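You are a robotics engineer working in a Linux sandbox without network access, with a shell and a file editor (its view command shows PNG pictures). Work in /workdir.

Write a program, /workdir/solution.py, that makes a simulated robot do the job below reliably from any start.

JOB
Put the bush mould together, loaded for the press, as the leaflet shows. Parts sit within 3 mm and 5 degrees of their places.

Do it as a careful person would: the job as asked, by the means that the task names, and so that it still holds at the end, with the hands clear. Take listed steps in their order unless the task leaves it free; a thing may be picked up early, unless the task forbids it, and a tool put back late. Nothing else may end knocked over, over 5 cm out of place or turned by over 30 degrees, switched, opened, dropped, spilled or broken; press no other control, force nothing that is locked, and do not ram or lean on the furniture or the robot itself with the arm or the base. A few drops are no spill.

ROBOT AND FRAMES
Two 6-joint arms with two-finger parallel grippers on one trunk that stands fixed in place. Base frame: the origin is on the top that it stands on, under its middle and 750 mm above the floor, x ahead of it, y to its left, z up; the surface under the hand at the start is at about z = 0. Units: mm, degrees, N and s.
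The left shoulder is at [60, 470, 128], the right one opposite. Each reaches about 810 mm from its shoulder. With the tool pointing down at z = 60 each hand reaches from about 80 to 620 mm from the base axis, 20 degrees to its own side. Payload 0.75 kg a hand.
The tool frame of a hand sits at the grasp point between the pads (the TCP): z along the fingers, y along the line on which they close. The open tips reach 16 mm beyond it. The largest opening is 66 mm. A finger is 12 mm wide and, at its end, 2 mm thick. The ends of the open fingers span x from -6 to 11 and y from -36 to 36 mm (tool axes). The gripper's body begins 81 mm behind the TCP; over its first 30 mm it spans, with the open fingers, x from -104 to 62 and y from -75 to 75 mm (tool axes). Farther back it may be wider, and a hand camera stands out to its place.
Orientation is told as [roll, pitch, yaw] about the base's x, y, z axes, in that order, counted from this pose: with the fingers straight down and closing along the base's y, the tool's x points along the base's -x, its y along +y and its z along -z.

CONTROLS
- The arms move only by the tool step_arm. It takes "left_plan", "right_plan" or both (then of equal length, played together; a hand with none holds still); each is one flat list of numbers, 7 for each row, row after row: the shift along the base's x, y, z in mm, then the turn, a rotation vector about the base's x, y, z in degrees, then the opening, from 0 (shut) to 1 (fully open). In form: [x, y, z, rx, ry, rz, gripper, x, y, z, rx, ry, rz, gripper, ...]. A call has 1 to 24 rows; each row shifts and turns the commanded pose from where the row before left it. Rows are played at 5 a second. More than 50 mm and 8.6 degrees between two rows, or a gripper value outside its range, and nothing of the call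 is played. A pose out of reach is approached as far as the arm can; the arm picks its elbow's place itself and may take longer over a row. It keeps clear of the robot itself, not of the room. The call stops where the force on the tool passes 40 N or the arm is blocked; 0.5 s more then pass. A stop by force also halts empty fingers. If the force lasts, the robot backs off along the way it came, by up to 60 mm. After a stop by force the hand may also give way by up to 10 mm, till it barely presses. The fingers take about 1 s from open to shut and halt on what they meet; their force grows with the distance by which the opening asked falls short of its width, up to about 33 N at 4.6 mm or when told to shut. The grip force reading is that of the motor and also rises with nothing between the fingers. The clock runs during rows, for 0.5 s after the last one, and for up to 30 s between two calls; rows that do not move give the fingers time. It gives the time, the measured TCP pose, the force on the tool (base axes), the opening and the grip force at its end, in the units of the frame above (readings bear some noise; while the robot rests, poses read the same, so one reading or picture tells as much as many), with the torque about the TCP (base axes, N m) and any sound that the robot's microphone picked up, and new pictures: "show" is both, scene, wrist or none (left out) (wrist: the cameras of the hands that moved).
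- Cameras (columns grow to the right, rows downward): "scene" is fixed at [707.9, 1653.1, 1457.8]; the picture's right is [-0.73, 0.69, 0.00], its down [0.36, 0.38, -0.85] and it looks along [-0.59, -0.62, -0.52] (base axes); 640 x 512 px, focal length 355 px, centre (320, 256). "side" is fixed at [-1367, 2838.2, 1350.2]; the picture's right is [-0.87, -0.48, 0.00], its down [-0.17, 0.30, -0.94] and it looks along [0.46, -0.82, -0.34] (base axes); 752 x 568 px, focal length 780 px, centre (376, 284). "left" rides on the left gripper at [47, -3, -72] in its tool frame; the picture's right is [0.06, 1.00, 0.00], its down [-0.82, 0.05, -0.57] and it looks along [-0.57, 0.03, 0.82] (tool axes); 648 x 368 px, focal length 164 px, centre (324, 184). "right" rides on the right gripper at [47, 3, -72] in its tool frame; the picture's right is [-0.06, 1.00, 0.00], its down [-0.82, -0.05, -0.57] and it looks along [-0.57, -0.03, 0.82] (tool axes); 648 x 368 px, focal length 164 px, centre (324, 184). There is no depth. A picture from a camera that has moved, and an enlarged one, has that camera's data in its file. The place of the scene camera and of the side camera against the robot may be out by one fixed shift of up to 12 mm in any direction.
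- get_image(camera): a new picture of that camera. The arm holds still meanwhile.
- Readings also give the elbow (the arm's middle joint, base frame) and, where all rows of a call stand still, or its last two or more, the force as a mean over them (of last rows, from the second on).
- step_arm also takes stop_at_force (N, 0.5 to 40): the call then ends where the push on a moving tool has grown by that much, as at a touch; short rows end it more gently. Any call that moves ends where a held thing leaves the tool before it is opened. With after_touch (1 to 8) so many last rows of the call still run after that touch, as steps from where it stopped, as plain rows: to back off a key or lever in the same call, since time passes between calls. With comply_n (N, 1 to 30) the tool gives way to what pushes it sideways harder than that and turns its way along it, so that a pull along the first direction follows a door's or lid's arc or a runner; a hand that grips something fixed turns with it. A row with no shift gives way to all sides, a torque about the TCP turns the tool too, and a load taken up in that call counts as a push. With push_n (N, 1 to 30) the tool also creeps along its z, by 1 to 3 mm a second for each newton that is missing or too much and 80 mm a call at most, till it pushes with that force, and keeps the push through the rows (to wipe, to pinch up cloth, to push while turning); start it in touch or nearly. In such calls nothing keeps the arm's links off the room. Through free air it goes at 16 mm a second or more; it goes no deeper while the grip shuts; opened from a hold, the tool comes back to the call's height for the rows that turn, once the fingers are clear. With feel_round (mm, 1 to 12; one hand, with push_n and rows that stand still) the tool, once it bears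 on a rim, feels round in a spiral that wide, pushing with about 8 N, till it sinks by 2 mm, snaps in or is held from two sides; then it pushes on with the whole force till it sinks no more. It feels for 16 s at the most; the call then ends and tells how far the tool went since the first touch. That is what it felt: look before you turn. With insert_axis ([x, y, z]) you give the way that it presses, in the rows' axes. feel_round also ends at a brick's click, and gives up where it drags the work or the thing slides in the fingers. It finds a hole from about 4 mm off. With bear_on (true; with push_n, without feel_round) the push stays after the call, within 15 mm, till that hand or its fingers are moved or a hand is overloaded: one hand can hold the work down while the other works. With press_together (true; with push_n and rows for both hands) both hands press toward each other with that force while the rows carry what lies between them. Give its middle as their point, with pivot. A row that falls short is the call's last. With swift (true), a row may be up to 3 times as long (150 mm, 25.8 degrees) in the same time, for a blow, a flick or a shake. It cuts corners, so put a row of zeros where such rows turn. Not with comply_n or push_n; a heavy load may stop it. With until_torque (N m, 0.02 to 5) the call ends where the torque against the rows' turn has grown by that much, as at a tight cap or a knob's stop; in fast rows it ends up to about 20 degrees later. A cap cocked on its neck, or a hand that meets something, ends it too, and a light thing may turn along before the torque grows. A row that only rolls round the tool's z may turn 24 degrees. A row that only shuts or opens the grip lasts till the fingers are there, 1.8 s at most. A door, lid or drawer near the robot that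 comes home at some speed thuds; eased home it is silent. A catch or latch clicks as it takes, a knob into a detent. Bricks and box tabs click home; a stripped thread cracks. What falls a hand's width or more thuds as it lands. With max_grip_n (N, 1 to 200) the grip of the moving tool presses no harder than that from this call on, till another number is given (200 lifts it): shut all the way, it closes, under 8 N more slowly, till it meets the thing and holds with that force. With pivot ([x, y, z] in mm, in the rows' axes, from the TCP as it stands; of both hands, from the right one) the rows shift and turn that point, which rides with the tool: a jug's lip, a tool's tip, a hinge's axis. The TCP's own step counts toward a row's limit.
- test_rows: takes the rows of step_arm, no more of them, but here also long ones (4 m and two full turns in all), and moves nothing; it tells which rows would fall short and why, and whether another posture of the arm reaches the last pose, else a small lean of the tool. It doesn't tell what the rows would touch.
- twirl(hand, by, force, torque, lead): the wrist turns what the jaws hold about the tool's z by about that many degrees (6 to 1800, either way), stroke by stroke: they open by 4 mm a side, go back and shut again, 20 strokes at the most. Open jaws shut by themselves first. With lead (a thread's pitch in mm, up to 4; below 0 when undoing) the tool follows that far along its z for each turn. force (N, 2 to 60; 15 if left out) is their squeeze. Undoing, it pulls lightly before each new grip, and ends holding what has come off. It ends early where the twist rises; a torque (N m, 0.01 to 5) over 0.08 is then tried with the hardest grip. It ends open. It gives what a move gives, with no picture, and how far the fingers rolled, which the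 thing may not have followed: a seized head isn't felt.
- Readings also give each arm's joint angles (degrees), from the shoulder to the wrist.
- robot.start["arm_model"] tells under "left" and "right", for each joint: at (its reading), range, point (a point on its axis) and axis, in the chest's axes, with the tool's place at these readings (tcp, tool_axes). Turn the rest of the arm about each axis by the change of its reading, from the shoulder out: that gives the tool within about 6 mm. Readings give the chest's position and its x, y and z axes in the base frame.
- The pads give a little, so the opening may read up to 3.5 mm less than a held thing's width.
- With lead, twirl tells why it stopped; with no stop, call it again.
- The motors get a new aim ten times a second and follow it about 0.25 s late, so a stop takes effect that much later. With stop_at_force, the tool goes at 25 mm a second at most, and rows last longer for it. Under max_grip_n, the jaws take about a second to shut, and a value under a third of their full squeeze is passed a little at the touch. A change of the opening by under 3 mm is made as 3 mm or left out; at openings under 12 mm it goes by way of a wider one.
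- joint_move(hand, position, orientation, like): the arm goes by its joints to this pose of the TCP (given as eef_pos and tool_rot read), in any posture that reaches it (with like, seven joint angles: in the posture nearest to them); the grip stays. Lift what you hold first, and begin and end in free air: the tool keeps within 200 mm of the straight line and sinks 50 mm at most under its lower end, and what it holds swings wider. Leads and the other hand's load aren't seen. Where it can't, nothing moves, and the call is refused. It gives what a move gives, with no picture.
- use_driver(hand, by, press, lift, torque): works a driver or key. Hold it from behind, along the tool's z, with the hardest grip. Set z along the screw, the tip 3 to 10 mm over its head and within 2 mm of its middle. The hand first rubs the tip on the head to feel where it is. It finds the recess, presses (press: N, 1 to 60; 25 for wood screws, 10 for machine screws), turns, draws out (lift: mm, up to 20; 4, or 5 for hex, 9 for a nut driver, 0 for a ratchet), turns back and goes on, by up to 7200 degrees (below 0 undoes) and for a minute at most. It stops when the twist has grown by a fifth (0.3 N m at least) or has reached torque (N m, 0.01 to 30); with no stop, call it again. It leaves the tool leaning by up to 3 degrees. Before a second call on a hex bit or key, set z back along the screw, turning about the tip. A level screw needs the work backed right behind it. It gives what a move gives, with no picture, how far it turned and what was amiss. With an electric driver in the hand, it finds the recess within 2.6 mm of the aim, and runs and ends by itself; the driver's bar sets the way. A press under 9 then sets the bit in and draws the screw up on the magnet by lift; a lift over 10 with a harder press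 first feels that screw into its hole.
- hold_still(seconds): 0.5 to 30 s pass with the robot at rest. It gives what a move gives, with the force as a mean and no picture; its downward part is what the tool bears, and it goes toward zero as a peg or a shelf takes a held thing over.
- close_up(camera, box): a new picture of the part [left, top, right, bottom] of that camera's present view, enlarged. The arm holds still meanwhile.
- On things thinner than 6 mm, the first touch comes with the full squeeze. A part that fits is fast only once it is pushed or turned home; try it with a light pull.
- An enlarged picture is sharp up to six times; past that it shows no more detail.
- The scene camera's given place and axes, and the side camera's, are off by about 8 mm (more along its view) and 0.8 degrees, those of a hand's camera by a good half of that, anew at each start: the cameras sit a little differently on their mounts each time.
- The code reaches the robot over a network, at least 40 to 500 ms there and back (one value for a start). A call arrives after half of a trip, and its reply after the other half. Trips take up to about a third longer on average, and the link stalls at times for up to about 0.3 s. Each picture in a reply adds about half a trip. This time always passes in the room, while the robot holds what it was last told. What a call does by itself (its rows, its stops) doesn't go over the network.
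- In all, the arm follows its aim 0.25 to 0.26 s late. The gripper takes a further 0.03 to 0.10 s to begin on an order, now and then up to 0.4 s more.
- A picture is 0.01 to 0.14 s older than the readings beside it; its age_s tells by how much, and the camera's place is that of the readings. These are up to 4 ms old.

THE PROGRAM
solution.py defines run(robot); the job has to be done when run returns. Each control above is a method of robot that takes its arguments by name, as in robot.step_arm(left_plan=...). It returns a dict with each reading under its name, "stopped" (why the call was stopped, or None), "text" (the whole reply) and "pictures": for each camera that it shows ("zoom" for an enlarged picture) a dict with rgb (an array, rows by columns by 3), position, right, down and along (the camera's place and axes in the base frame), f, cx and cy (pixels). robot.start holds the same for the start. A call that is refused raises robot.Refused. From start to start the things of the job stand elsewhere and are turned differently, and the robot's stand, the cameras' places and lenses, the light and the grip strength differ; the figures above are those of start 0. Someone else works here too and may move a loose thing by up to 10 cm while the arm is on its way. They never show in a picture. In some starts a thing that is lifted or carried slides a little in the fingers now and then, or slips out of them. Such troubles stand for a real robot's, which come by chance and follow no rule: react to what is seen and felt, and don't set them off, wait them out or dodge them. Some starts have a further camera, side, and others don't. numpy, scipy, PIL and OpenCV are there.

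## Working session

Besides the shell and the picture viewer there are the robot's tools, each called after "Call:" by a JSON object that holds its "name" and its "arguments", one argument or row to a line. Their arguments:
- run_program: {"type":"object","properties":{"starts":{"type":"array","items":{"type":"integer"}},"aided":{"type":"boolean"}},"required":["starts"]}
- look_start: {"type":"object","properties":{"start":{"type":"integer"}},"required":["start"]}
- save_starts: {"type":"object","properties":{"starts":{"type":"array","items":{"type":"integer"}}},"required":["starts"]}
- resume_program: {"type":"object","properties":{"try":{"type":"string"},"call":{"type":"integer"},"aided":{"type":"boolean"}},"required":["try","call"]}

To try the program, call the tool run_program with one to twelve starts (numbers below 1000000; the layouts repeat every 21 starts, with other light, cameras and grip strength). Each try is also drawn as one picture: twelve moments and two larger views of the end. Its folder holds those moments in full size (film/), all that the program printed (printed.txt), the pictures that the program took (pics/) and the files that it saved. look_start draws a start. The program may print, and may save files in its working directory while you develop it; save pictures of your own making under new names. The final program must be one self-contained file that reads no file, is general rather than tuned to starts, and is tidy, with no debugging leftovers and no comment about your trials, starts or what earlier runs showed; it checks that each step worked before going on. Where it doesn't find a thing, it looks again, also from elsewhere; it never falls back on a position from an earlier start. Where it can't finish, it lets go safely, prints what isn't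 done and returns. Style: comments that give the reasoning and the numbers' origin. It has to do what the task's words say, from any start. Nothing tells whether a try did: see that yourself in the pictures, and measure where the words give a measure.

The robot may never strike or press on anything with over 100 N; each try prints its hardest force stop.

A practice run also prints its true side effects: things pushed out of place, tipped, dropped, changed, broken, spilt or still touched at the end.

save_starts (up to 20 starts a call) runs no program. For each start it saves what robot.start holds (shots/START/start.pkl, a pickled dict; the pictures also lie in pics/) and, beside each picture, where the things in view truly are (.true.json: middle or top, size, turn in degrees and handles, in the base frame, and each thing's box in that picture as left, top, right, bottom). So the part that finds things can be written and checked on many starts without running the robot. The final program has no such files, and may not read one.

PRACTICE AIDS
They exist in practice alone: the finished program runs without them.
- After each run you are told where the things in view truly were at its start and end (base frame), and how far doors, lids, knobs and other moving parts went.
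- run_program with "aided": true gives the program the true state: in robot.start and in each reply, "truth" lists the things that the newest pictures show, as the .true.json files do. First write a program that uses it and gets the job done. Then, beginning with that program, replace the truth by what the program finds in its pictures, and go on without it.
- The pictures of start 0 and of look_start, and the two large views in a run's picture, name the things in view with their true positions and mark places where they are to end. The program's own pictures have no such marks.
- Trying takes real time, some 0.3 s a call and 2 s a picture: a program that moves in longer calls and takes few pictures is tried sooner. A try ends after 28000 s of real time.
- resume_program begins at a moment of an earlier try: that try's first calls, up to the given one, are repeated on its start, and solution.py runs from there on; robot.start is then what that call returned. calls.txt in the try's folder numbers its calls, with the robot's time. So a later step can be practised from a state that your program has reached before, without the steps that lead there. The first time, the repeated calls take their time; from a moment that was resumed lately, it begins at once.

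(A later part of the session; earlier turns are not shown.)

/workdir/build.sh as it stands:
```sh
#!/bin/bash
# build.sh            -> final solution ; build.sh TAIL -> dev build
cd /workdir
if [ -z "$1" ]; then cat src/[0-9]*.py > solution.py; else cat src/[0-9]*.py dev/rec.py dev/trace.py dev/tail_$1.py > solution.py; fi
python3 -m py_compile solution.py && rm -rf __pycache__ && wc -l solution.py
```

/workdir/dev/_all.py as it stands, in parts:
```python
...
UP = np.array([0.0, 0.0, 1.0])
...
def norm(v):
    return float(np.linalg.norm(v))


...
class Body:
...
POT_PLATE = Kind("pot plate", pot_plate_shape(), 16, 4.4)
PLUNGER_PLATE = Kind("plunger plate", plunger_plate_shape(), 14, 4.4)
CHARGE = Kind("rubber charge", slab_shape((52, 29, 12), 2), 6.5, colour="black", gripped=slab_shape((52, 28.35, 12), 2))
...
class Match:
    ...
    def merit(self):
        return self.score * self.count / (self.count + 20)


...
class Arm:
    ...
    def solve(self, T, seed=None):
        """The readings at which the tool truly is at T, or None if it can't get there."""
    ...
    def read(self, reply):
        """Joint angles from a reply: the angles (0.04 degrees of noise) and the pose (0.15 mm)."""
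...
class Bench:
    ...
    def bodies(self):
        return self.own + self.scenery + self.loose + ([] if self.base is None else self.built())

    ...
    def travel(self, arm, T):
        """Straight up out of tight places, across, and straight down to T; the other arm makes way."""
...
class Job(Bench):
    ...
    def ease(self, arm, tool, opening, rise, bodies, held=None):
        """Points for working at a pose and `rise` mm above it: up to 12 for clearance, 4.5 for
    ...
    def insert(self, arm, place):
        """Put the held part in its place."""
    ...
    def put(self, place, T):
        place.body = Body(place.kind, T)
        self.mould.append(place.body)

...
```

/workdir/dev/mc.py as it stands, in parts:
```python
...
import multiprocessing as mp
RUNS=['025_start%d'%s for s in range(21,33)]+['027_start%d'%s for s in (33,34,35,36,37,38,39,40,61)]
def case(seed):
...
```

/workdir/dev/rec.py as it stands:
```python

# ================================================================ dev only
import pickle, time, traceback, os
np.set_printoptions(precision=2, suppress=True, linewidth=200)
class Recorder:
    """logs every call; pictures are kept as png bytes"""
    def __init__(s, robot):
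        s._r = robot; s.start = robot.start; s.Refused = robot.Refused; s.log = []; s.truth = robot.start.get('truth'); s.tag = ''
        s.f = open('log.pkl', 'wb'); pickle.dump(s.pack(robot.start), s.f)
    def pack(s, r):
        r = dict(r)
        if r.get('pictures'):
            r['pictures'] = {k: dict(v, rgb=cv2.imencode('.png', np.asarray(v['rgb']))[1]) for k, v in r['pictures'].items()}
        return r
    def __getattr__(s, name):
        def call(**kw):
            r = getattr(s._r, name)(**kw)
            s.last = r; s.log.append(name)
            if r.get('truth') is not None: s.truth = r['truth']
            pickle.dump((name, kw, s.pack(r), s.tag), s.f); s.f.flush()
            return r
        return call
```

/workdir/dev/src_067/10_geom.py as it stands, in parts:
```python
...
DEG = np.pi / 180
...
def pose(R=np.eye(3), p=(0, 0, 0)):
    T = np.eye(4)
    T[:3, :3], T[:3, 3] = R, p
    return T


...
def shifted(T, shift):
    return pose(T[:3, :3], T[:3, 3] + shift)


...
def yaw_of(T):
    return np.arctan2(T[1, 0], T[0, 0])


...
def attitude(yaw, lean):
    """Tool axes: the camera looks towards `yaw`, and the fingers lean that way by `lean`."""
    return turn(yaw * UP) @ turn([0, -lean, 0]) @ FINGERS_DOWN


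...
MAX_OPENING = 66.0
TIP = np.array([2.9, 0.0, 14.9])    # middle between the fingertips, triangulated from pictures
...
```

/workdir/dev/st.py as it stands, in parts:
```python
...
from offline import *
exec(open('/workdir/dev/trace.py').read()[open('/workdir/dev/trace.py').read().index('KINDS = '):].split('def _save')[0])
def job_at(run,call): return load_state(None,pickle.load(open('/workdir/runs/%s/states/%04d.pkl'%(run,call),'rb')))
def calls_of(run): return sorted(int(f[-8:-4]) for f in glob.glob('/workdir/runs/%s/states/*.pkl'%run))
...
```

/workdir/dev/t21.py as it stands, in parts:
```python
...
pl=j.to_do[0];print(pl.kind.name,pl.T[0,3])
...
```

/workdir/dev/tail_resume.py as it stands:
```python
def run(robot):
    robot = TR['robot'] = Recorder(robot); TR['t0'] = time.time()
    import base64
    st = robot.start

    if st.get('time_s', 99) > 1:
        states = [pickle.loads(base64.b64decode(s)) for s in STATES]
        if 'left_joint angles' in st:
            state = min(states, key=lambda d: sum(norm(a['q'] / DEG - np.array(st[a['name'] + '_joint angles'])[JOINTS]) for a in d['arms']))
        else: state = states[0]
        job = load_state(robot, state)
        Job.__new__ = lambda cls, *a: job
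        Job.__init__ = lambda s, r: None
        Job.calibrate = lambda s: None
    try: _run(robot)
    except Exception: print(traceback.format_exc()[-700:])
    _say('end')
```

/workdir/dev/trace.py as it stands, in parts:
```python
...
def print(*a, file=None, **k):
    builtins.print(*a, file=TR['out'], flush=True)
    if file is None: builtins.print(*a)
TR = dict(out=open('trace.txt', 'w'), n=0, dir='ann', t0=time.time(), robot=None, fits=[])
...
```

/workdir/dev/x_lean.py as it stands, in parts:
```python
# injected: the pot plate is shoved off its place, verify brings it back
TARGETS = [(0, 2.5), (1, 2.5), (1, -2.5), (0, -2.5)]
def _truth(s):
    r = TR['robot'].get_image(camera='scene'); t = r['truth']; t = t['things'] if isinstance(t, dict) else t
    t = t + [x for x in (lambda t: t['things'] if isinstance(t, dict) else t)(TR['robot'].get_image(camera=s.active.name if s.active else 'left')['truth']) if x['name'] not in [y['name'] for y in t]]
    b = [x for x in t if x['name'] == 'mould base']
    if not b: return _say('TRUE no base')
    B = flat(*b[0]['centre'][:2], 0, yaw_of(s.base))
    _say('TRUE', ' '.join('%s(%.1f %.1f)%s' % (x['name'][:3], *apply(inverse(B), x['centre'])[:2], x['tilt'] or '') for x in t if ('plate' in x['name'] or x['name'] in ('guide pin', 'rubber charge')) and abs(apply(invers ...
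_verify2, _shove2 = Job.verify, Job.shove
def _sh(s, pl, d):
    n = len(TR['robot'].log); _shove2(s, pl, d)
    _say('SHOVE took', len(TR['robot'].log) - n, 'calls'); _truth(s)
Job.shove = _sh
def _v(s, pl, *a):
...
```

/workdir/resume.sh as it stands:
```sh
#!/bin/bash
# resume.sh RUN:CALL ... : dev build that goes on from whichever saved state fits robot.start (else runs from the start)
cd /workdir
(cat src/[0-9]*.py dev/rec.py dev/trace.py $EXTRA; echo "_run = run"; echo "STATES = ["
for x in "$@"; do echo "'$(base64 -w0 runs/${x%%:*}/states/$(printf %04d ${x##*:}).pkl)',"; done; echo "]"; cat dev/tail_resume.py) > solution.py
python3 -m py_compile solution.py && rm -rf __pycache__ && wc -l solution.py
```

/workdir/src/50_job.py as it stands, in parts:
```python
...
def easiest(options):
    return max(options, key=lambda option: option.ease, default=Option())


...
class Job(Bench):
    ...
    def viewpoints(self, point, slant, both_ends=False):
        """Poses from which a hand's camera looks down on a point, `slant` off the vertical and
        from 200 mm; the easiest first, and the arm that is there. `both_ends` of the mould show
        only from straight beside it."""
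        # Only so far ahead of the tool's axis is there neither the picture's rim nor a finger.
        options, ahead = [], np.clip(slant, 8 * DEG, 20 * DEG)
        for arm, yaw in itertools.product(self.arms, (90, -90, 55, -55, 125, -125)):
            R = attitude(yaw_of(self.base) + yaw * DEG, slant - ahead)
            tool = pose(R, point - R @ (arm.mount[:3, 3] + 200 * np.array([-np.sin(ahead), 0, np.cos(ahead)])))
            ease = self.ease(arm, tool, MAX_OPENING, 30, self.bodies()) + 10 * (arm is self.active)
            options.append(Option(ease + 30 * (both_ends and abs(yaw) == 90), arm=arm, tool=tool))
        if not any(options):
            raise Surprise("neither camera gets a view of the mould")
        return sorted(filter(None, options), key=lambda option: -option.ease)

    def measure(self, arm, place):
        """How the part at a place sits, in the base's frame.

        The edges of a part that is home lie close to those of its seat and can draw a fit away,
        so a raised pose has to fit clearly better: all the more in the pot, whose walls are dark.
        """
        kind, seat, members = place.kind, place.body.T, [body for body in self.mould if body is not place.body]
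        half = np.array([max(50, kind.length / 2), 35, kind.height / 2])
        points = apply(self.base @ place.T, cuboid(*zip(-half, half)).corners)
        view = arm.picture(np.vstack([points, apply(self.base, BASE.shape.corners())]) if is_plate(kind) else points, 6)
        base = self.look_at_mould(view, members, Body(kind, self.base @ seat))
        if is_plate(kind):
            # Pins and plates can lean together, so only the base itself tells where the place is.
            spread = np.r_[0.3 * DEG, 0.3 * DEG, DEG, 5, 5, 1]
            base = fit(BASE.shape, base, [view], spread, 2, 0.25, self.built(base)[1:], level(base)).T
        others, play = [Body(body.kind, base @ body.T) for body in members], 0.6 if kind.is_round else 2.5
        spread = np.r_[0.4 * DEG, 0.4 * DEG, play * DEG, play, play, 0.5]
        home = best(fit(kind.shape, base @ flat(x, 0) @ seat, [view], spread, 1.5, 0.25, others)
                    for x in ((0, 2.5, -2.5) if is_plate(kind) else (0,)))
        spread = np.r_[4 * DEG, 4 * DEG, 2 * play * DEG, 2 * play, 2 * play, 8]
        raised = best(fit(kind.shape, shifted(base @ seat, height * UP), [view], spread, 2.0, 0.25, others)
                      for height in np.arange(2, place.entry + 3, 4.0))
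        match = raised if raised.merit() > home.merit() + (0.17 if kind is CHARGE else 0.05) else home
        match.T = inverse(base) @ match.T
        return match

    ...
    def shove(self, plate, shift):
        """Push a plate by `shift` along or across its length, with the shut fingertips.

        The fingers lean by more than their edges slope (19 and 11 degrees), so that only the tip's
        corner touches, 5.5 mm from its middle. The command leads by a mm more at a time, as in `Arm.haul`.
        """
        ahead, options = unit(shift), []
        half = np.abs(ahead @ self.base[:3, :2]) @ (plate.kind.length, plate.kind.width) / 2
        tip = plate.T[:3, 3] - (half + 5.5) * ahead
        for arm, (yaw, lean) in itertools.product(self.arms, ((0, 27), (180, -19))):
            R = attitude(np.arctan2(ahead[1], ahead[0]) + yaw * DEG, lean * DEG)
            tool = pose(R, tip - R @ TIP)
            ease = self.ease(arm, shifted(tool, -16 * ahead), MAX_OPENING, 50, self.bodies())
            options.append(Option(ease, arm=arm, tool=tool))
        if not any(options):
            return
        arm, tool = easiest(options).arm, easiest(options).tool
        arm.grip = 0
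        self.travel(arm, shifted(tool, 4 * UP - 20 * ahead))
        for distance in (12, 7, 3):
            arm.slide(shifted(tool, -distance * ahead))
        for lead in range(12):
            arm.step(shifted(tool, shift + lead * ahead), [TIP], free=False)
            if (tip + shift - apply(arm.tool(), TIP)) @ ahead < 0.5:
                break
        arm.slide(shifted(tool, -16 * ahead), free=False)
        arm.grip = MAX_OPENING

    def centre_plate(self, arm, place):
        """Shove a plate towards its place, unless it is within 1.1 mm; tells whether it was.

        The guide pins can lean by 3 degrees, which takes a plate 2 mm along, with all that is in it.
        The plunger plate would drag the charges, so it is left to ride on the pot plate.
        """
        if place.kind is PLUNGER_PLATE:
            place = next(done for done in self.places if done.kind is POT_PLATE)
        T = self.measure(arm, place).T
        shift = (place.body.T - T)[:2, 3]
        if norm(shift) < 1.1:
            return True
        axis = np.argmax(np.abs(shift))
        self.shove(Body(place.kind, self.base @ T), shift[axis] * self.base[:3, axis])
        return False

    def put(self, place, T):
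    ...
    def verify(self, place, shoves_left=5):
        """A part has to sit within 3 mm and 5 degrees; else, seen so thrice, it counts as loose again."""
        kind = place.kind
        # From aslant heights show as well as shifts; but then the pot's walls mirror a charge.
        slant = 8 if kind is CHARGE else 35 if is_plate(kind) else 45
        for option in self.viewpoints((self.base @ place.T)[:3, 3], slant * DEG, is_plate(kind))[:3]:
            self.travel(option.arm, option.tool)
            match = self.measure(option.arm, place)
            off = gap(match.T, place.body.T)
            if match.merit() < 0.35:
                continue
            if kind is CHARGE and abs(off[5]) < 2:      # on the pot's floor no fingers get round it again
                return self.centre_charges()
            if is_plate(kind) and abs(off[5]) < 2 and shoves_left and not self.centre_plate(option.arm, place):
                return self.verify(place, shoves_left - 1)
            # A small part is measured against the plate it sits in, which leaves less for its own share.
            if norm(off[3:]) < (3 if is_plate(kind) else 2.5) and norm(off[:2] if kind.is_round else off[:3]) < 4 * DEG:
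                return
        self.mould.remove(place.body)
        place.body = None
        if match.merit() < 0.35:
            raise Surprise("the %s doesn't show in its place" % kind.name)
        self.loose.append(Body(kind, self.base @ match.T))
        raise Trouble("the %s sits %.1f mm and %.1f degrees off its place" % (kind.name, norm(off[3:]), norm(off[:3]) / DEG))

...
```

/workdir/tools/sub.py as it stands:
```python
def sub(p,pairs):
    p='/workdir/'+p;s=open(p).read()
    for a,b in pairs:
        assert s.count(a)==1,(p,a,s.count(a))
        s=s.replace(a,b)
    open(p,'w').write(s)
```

```bash
cd /workdir; cat > /tmp/shv.py <<'E'
import sys; sys.path.insert(0,'/workdir/dev')
from st import *
RUNS=['025_start%d'%s for s in range(21,33)]+['027_start%d'%s for s in (33,34,35,36,37,38,39,40,61)]
for run in RUNS:
    job=job_at(run,calls_of(run)[-1]); pl=job.to_do[0]
    if pl.kind is not PLUNGER_PLATE: print(run,'no',pl.kind.name); continue
    job.loose=[]; 
    if not pl.body: job.put(pl,pl.T)
    pot=next(p for p in job.places if p.kind is POT_PLATE); T=job.base@pot.body.T
    out=[]
    for ax,sg in ((0,1),(0,-1),(1,1),(1,-1)):
        ahead=sg*job.base[:3,ax]; half=(204,56)[ax]/2; tip=T[:3,3]-(half+5.5)*ahead; s=''
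        for arm,(yaw,lean) in itertools.product(job.arms,((0,27),(180,-19))):
            R=attitude(np.arctan2(ahead[1],ahead[0])+yaw*DEG,lean*DEG); tool=pose(R,tip-R@TIP); t=shifted(tool,-16*ahead)
            e=job.ease(arm,t,MAX_OPENING,50,job.bodies())
            s+='%3.0f'%e if e>-np.inf else '  k' if arm.solve(t) is None else '  c'
        out.append(s)
    print(run,job.base[:2,3].round(),round(yaw_of(job.base)/DEG),' |'.join(out))
E
python3 /tmp/shv.py; grep -n "def attitude" -A8 src/10_geom.py; grep -n "def hand_solids" -B32 -A14 src/35_room.py
```

```text
025_start21 [265. -50.] -81  20 20  k  k |  k  k 20 21 | 19 19 20 20 |  k  k 17 19
025_start22 [286. -31.] -90  20 20  k  k |  k  k 20 20 | 20 21 20 21 |  k  k 15 18
025_start23 [299. -36.] -94  20 20  k  k |  k  k 20 20 | 20 20 20 20 |  k  k 14 18
025_start24 [308. -41.] -80  21 20  k  k |  k  k 20 20 | 19 19 20 21 |  k  k  k  c
025_start25 [245.   5.] -84  20 20  k  k |  k  k 20 20 | 20 21 20 21 | 18 19  c 13
025_start26 [257.  16.] -80  20 20  k  k |  k  k 20 20 | 20 21 20 21 | 19 20  k  k
025_start27 [306. -14.] -95  20 20  k  k |  k  k 21 20 | 20 21 20 20 |  k  k  c 11
025_start28 [299.  19.] -92  20 21  k  k |  k  k 21 20 | 20 20 20 21 |  k  c  k  k
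025_start29 [297. -32.] -90  20 20  k  k |  k  k 20 20 | 20 21 20 21 |  k  k 11 17
025_start30 [228. -72.] -82  19 18  k  k |  k  k 20 20 | 18 18 20 20 |  k  k 20 21
025_start31 no inner tube
025_start32 [228.  23.] -97  20 21  k  k |  k  k 18 20 | 20 20 20 21 | 17 19 17 18
027_start33 [292.  21.] -90  20 20  k  k |  k  k 21 21 | 20 21 20 20 |  c 15  k  k
027_start34 [242.  19.] -93  20 20  k  k |  k  k 19 21 | 20 21 20 20 | 18 19  c 16
027_start35 [239.  19.] -90  20 20  k  k |  k  k 20 20 | 20 20 20 21 | 19 20  c 13
027_start36 [253.   5.] -87  21 20  k  k |  k  k 20 20 | 20 20 20 21 | 16 19  c 13
027_start37 [308. -26.] -84  20 20  k  k |  k  k 20 20 | 20 20 20 21 |  k  k  k  c
027_start38 [268.  -0.] -94  20 20  k  k |  k  k 20 20 | 20 21 20 21 |  k  c 11 17
027_start39 [308.  -3.] -88  21 20  k  k |  k  k 20 20 | 20 20 20 21 |  k  k  k  k
027_start40 [271. -76.] -86  21 20  k  k |  k  k 20 20 | 18 18 20 21 |  k  k 20 21
027_start61 [271. -76.] -86  21 20  k  k |  k  k 20 20 | 18 18 20 21 |  k  k 20 21
79:def attitude(yaw, lean):
80-    """Tool axes: the camera looks towards `yaw`, and the fingers lean that way by `lean`."""
81-    return turn(yaw * UP) @ turn([0, -lean, 0]) @ FINGERS_DOWN
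82-
83-
84-# ---------------------------------------------------------------- shapes
85-
86-class Solid:
87-    """A convex body as half spaces: for lines of sight and for clearances."""
1-
2-# ---------------------------------------------------------------- clearances and ways
3-
4-FAR = 25.0          # clearances aren't told beyond this
5-ROOMY = 14.0        # clearance for brisk moves, in which the tool strays by up to about 8 mm
6-
7-
8-def finger_solids(tool, opening):
9-    return [(FINGER, tool @ frame) for frame in finger_frames(opening)]
10-
11-
12:def hand_solids(tool, opening, held=None):
13-    load = solids_of([Body(held.kind, tool @ held.T)]) if held else []
14-    return finger_solids(tool, opening) + [(solid, tool) for solid in HAND] + load
15-
16-
17-def lowest(solids):
18-    return min(apply(T, solid.corners)[:, 2].min() for solid, T in solids)
19-
20-
21-def highest(solids):
22-    return max(apply(T, solid.corners)[:, 2].max() for solid, T in solids)
23-
24-
25-def overlaps(body, others):
26-    points = np.vstack([apply(T, s.middle + 0.7 * (s.points - s.middle)) for s, T in solids_of([body])])
```

```bash
cd /workdir/tools; python3 - <<'E'
from sub import sub
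sub('src/50_job.py',[
('''    def measure(self, arm, place):
        """How the part at a place sits, in the base's frame.
''','''    def measure(self, arm, place, is_home=False):
        """How the part at a place sits, in the base's frame.
'''),
('''        match = raised if raised.merit() > home.merit() + (0.17 if kind is CHARGE else 0.05) else home
''','''        match = home if is_home or raised.merit() < home.merit() + (0.17 if kind is CHARGE else 0.05) else raised
'''),
('''        """Push a plate by `shift` along or across its length, with the shut fingertips.
''','''        """Push a plate by `shift` along or across its length with the shut fingertips, if a hand gets there.
'''),
('''        if not any(options):
            return
        arm, tool = easiest(options).arm, easiest(options).tool
        arm.grip = 0
        self.travel(arm, shifted(tool, 4 * UP - 20 * ahead))
''','''        if not any(options):
            return False
        arm, tool = easiest(options).arm, easiest(options).tool
        arm.grip = 0
        self.travel(arm, shifted(tool, 4 * UP - 20 * ahead))
'''),
('''        arm.grip = MAX_OPENING

    def centre_plate(self, arm, place):
        """Shove a plate towards its place, unless it is within 1.1 mm; tells whether it was.
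''','''        arm.grip = MAX_OPENING
        return True

    def centre_plate(self, arm, place):
        """Shove a plate towards its place, unless it is within 1.1 mm; tells whether it has been shoved.
'''),
('''        T = self.measure(arm, place).T
        shift = (place.body.T - T)[:2, 3]
        if norm(shift) < 1.1:
            return True
        axis = np.argmax(np.abs(shift))
        self.shove(Body(place.kind, self.base @ T), shift[axis] * self.base[:3, axis])
        return False
''','''        T = self.measure(arm, place, is_home=True).T
        plate, shift = Body(place.kind, self.base @ T), (place.body.T - T)[:2, 3]
        axes = [axis for axis in np.argsort(-np.abs(shift)) if abs(shift[axis]) > 0.7]
        return norm(shift) > 1.1 and any(self.shove(plate, shift[axis] * self.base[:3, axis]) for axis in axes)
'''),
('''shoves_left and not self.centre_plate(option.arm, place):''','''shoves_left and self.centre_plate(option.arm, place):'''),
])
E
cd /workdir; grep -n "_meas" -A8 dev/trace.py | head -40; python3 - <<'E'
import re
s=open('/workdir/dev/x_lean.py').read()
s=s.replace("n = len(TR['robot'].log); _shove2(s, pl, d)","n = len(TR['robot'].log); r = _shove2(s, pl, d)").replace("'calls'); _truth(s)\n","'calls'); _truth(s); return r\n").replace("[(0, 2.5), (1, 2.5), (1, -2.5), (0, -2.5)]","[(1, 2), (1, -2), (0, -2)]")
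open('/workdir/dev/x_lean.py','w').write(s)
E
grep -n "_wrap" -A8 dev/trace.py | head -20
```

```text
52:def _meas(s, m, c, arm, pl):
53-    ms = [f[1] for f in TR['fits'] if f[0] is pl.kind.shape]
54-    _say('  SITS', pl.kind.name, _fmt(gap(m.T, pl.body.T)), 'home %.2f raised %.2f' % (ms[0].merit(), best(ms[1:]).merit()))
55-    TR['fits'] = [f for f in TR['fits'] if f[0] is not pl.kind.shape] + [(pl.kind.shape, Match(TR['base'] @ m.T, m.score, m.count)) + f[2:] for f in TR['fits'] if f[1] is m]
56-    _say('      ', _flush('verify ' + pl.kind.name))
57:_wrap(Job, 'measure', _meas)
58-_wrap(Job, 'verify')
59-_wrap(Job, 'look_at_mould', lambda s, r, *a: TR.update(base=r))
60-_wrap(Job, 'enter', lambda s, r, c, arm, T, *a: _say('  enter:', r))
61-_wrap(Job, 'stand', lambda s, r, c, *a: _say('  stood', _flush('stand')))
62-_wrap(Bench, 'travel', lambda s, r, c, arm, T: _say('    travel off', _fmt(gap(arm.tool(), T))) if norm(gap(arm.tool(), T)[3:]) > 6 else None)
63-
64-KINDS = {k.name: k for k in list(globals().values()) if isinstance(k, Kind)}
65-def _pack(b): return None if b is None else (b.kind.name, b.T)
29:def _wrap(cls, name, after=None, before=None):
30-    f = getattr(cls, name)
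31-    def g(self, *a, **k):
32-        ctx = before(self, *a) if before else None
33-        try: r = f(self, *a, **k)
34-        except Trouble as e:
35-            _say('  !', name, e, _flush(name + ' FAIL') if TR['fits'] else ''); raise
36-        if after: after(self, r, ctx, *a)
37-        return r
--
40:_wrap(Bench, 'calibrate', _cal)
41-def _id(s, r, c, *a): TR['fits'] = []; _say('stock: missing', [k.name for k in r], s.base[:2, 3].round(1), [(b.kind.name, b.T[:3, 3].round().astype(int).tolist()) + (('lying',) if tilt_of(b.T) > .5 else ()) for b in s.scenery + s.loose])
42:_wrap(Bench, 'identify', _id)
43:_wrap(Job, 'plan', lambda s, p, c, pl: _say('PLAN', pl.kind.name, pl.T[0, 3], p.arm.name, 'from', p.body.T[:2, 3].round(), 'ease %.1f/%.1f lean %d' % (p.ease, p.then.ease, round(p.grasp[1] / DEG)), 'share', p.grasp[2], '' if hasattr(p.then, 'seat') else 'RELAY'))
44:_wrap(Job, 'look_at', lambda s, r, c, arm, b: _say('  look', _fmt(gap(b.T, c)), _flush('look ' + b.kind.name)), lambda s, arm, b: b.T)
45:_wrap(Job, 'pick', lambda s, r, c, p: _say('  picked: opening %.1f' % p.arm.opening, 'off', _fmt(gap(p.arm.held.T, grasp(p.body, *p.grasp)[1].T))))
46:_wrap(Job, 'look_in_hand', lambda s, r, c, arm, *a: _say('  in hand', _fmt(gap(arm.held.T, c))), lambda s, arm, *a: arm.held.T)
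47:_wrap(Job, 'aim', lambda s, r, c, arm, pl: _say('  aim: base', _fmt(gap(r[1], s.base)), _flush('aim ' + pl.kind.name), (arm.q / DEG).round()))
48:_wrap(Arm, 'approach', lambda s, r, c, T, *a: None)
49:_wrap(Arm, 'step', lambda s, r, c, T, P, *a: _say('    step off %.2f z %.1f' % (s.off_line(T, P), s.tool()[2, 3]), _fmt(gap(s.tool(), T)), 'F', s.force, a[1:] or ''))
```

```bash
cd /workdir; EXTRA=dev/x_lean.py ./resume.sh 059_start213:500 059_start219:558
```

```text
2174 solution.py
```

Call:
{"name": "resume_program", "arguments": {
  "try": "059_start219",
  "call": 558,
  "aided": true
}}

```text
start 219: the program ran to its end; ended at 1294 s after 161 calls; force stops 0; side effects: none; picture: runs/070_start219/film.png
truly, at the start (base frame, mm): mould base middle [230.0, -73.0, 12.0], turned -82.0 degrees; guide pin middle [348.0, 32.0, 50.0], turned -87.0 degrees; guide pin middle [360.0, -176.0, 50.0], turned -87.0 degrees; core pin middle [315.0, 244.0, 20.0], turned 143.0 degrees; inner tube middle [413.0, -79.0, 12.0], turned -169.0 degrees; outer shell middle [135.0, 40.0, 12.0], turned 82.0 degrees; core pin middle [222.0, -264.0, 20.0], turned 49.0 degrees; inner tube middle [159.0, 214.0, 12.0], turned -102.0 degrees; outer shell middle [409.0, 263.0, 12.0], turned 7.0 degrees; core pin middle [208.0, -217.0, 20.0], turned 130.0 degrees; inner tube middle [86.0, -6.0, 12.0], turned -37.0 degrees; outer shell middle [216.0, 185.0, 12.0], turned -112.0 degrees; cavity plate middle [69.0, -206.0, 12.0], turned -76.0 degrees; pot plate middle [287.0, -335.0, 10.0], turned -90.0 degrees; rubber charge middle [346.0, 113.0, 6.0], turned -36.0 degrees; rubber charge middle [400.0, 192.0, 6.0], turned -70.0 degrees
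truly, at the end (base frame, mm): mould base middle [230.0, -73.0, 12.0], turned -82.0 degrees; guide pin middle [219.0, 13.0, 51.0], turned -94.0 degrees; guide pin middle [241.0, -158.0, 51.0], turned -71.0 degrees; core pin middle [236.0, -120.0, 27.0], turned 77.0 degrees; inner tube middle [236.0, -120.0, 36.0], turned -57.0 degrees; outer shell middle [236.0, -119.0, 36.0], turned 52.0 degrees; outer shell middle [230.0, -73.0, 36.0], turned 180.0 degrees; outer shell middle [224.0, -26.0, 36.0], turned -131.0 degrees; cavity plate middle [230.0, -72.0, 36.0], turned -82.0 degrees; pot plate middle [230.0, -73.0, 58.0], turned -82.0 degrees; rubber charge middle [234.0, -100.0, 58.0], turned -82.0 degrees; rubber charge middle [227.0, -43.0, 58.0], turned -82.0 degrees; plunger plate middle [230.0, -72.0, 75.0], turned -82.0 degrees; set button middle [251.0, 371.0, 6.0], turned -105.0 degrees; set button middle [185.0, 371.0, 6.0], turned -65.0 degrees; set button middle [251.0, 435.0, 6.0], turned -130.0 degrees
The mould is together and loaded.
```

```bash
cd /workdir; grep -v "step off\|slide z\|in hand\|merits" runs/070_start219/trace.txt | cut -c1-200
```

```text
[   0    0s] PLAN plunger plate 0.0 right from [ 381. -365.] ease 21.1/21.2 lean 0 share 1 
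[   9   15s]   picked: opening 55.6 off [0.3 0.5 0.1] deg [-0.3  0.  -1.5] mm
[  18   53s]   enter: True
[  22   81s]   lower: True [ 0.1 -0.5 -0. ] deg [-0.5  0.2  0.4] mm F [-0.9  1.9  0.6]
[  28  115s]   SITS plunger plate [-0.6  0.1  0.3] deg [ 0.9  0.1 -0.5] mm home 0.87 raised 0.88
[  29  118s]   SITS pot plate [-0.5  0.1  0.3] deg [ 0.6 -0.6  0. ] mm home 0.65 raised 0.69
[  31  121s] TRUE gui(-85.8 -0.1)1 gui(86.7 -1.1)1 cav(0.0 0.0) pot(0.9 -1.1) rub(28.3 0.1) rub(-29.3 0.1) plu(1.0 -0.1)
[  31  121s] INJECT 1 2
[  49  286s]   SHOVED pot plate right [-0.  2.  0.]
[  49  286s] SHOVE took 18 calls
[  51  288s] TRUE gui(-85.7 0.9)1 gui(86.8 -0.1)1 cav(0.0 0.0) pot(0.1 1.0) rub(28.6 2.0) rub(-29.0 2.1) plu(1.1 0.9)
[  54  297s]   SITS plunger plate [-0.6  0.1  0.2] deg [ 0.5  1.6 -0.5] mm home 0.86 raised 0.87
[  55  299s]   SITS pot plate [-0.5  0.1  0.1] deg [ 0.4  1.2 -0.1] mm home 0.59 raised 0.62
[  67  392s]   SHOVED pot plate right [-0.  -1.2  0. ]
[  67  392s] SHOVE took 12 calls
[  69  394s] TRUE gui(-85.8 -0.1) gui(86.7 -1.1) cav(0.0 0.0) pot(1.0 -0.1) rub(28.3 0.1) rub(-29.3 0.1) plu(1.0 -0.1)
[  71  400s]   SITS plunger plate [-0.5  0.1  0. ] deg [ 0.4  0.  -0.5] mm home 0.87 raised 0.88
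[  72  403s]   SITS pot plate [-0.5  0.1 -0. ] deg [ 0.4 -0.4 -0.1] mm home 0.65 raised 0.68
[  74  405s] TRUE gui(-85.8 -0.1) gui(86.7 -1.1) cav(0.0 0.0) pot(1.0 -0.1) rub(28.3 0.1) rub(-29.3 0.1) plu(1.0 -0.1)
[  74  405s] INJECT 1 -2
[  91  580s]   SHOVED pot plate right [ 0. -2.  0.]
[  91  580s] SHOVE took 17 calls
[  93  581s] TRUE gui(-85.8 -0.1)1 gui(86.6 -2.1)2 cav(0.0 0.0) pot(0.7 -2.1) rub(28.1 -0.9) rub(-29.4 -0.9) plu(0.9 -1.1)
[  95  587s]   SITS plunger plate [-0.6  0.1 -0. ] deg [ 0.3 -1.1 -0.5] mm home 0.86 raised 0.87
[  96  589s]   SITS pot plate [-0.5  0.1  0. ] deg [ 0.3 -1.3 -0. ] mm home 0.66 raised 0.70
[ 112  751s]   SHOVED pot plate right [0.  1.3 0. ]
[ 112  751s] SHOVE took 16 calls
[ 114  753s] TRUE gui(-85.7 0.9)1 gui(85.8 0.1) cav(0.0 0.0) pot(0.1 1.0) rub(28.4 1.1) rub(-30.0 2.2) plu(0.1 1.0)
[ 117  762s]   SITS plunger plate [-0.6  0.1 -0.1] deg [ 0.2  1.2 -0.5] mm home 0.87 raised 0.88
[ 118  765s]   SITS pot plate [-0.7  0.1 -0.1] deg [ 0.2  1.  -0.1] mm home 0.57 raised 0.60
[ 120  767s] TRUE gui(-85.7 0.9)1 gui(85.8 0.1) cav(0.0 0.0) pot(0.1 1.0) rub(28.4 1.1) rub(-30.0 2.2) plu(0.1 1.0)
[ 120  767s] INJECT 0 -2
[ 137  934s]   SHOVED pot plate right [-2.  0.  0.]
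[ 137  934s] SHOVE took 17 calls
[ 139  936s] TRUE gui(-87.8 0.2)3 gui(84.7 -0.8)3 cav(-1.0 0.1) pot(-2.0 0.3) rub(25.3 0.5) rub(-32.1 1.5) plu(-2.0 0.3)
[ 141  941s]   SITS plunger plate [-0.6  0.2  0. ] deg [-2.5  0.6 -0.6] mm home 0.86 raised 0.88
[ 142  943s]   SITS pot plate [-0.3  0.  -0.1] deg [-2.1  0.6  0. ] mm home 0.58 raised 0.63
[ 150  973s]   SHOVED pot plate left [ 2.1 -0.   0. ]
[ 150  973s] SHOVE took 8 calls
[ 152  974s] TRUE gui(-86.7 1.1)1 gui(85.7 -0.9)1 cav(-1.0 0.1) pot(0.0 0.0) rub(27.3 0.2) rub(-30.1 1.2) plu(-1.0 0.1)
[ 155  981s]   SITS plunger plate [-0.6  0.1  0. ] deg [-1.2  0.6 -0.5] mm home 0.87 raised 0.88
[ 156  983s]   SITS pot plate [-0.4  0.  -0.1] deg [-0.7  0.5  0. ] mm home 0.54 raised 0.64
[ 158  986s] TRUE gui(-86.7 1.1)1 gui(85.7 -0.9)1 cav(-1.0 0.1) pot(0.0 0.0) rub(27.3 0.2) rub(-30.1 1.2) plu(-1.0 0.1)
The mould is together and loaded.
[ 161  991s] end
```

```bash
cd /workdir; ./build.sh; cp solution.py dev/final_071.py; rm -rf dev/src_071; cp -r src dev/src_071; python3 -m pyflakes solution.py 2>/dev/null; grep -n -i "trial\|earlier\|debug\|start [0-9]\|truth\|open(" solution.py | grep -v room_to_open; awk 'length>125' solution.py | wc -l
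```

```text
2011 solution.py
0
```

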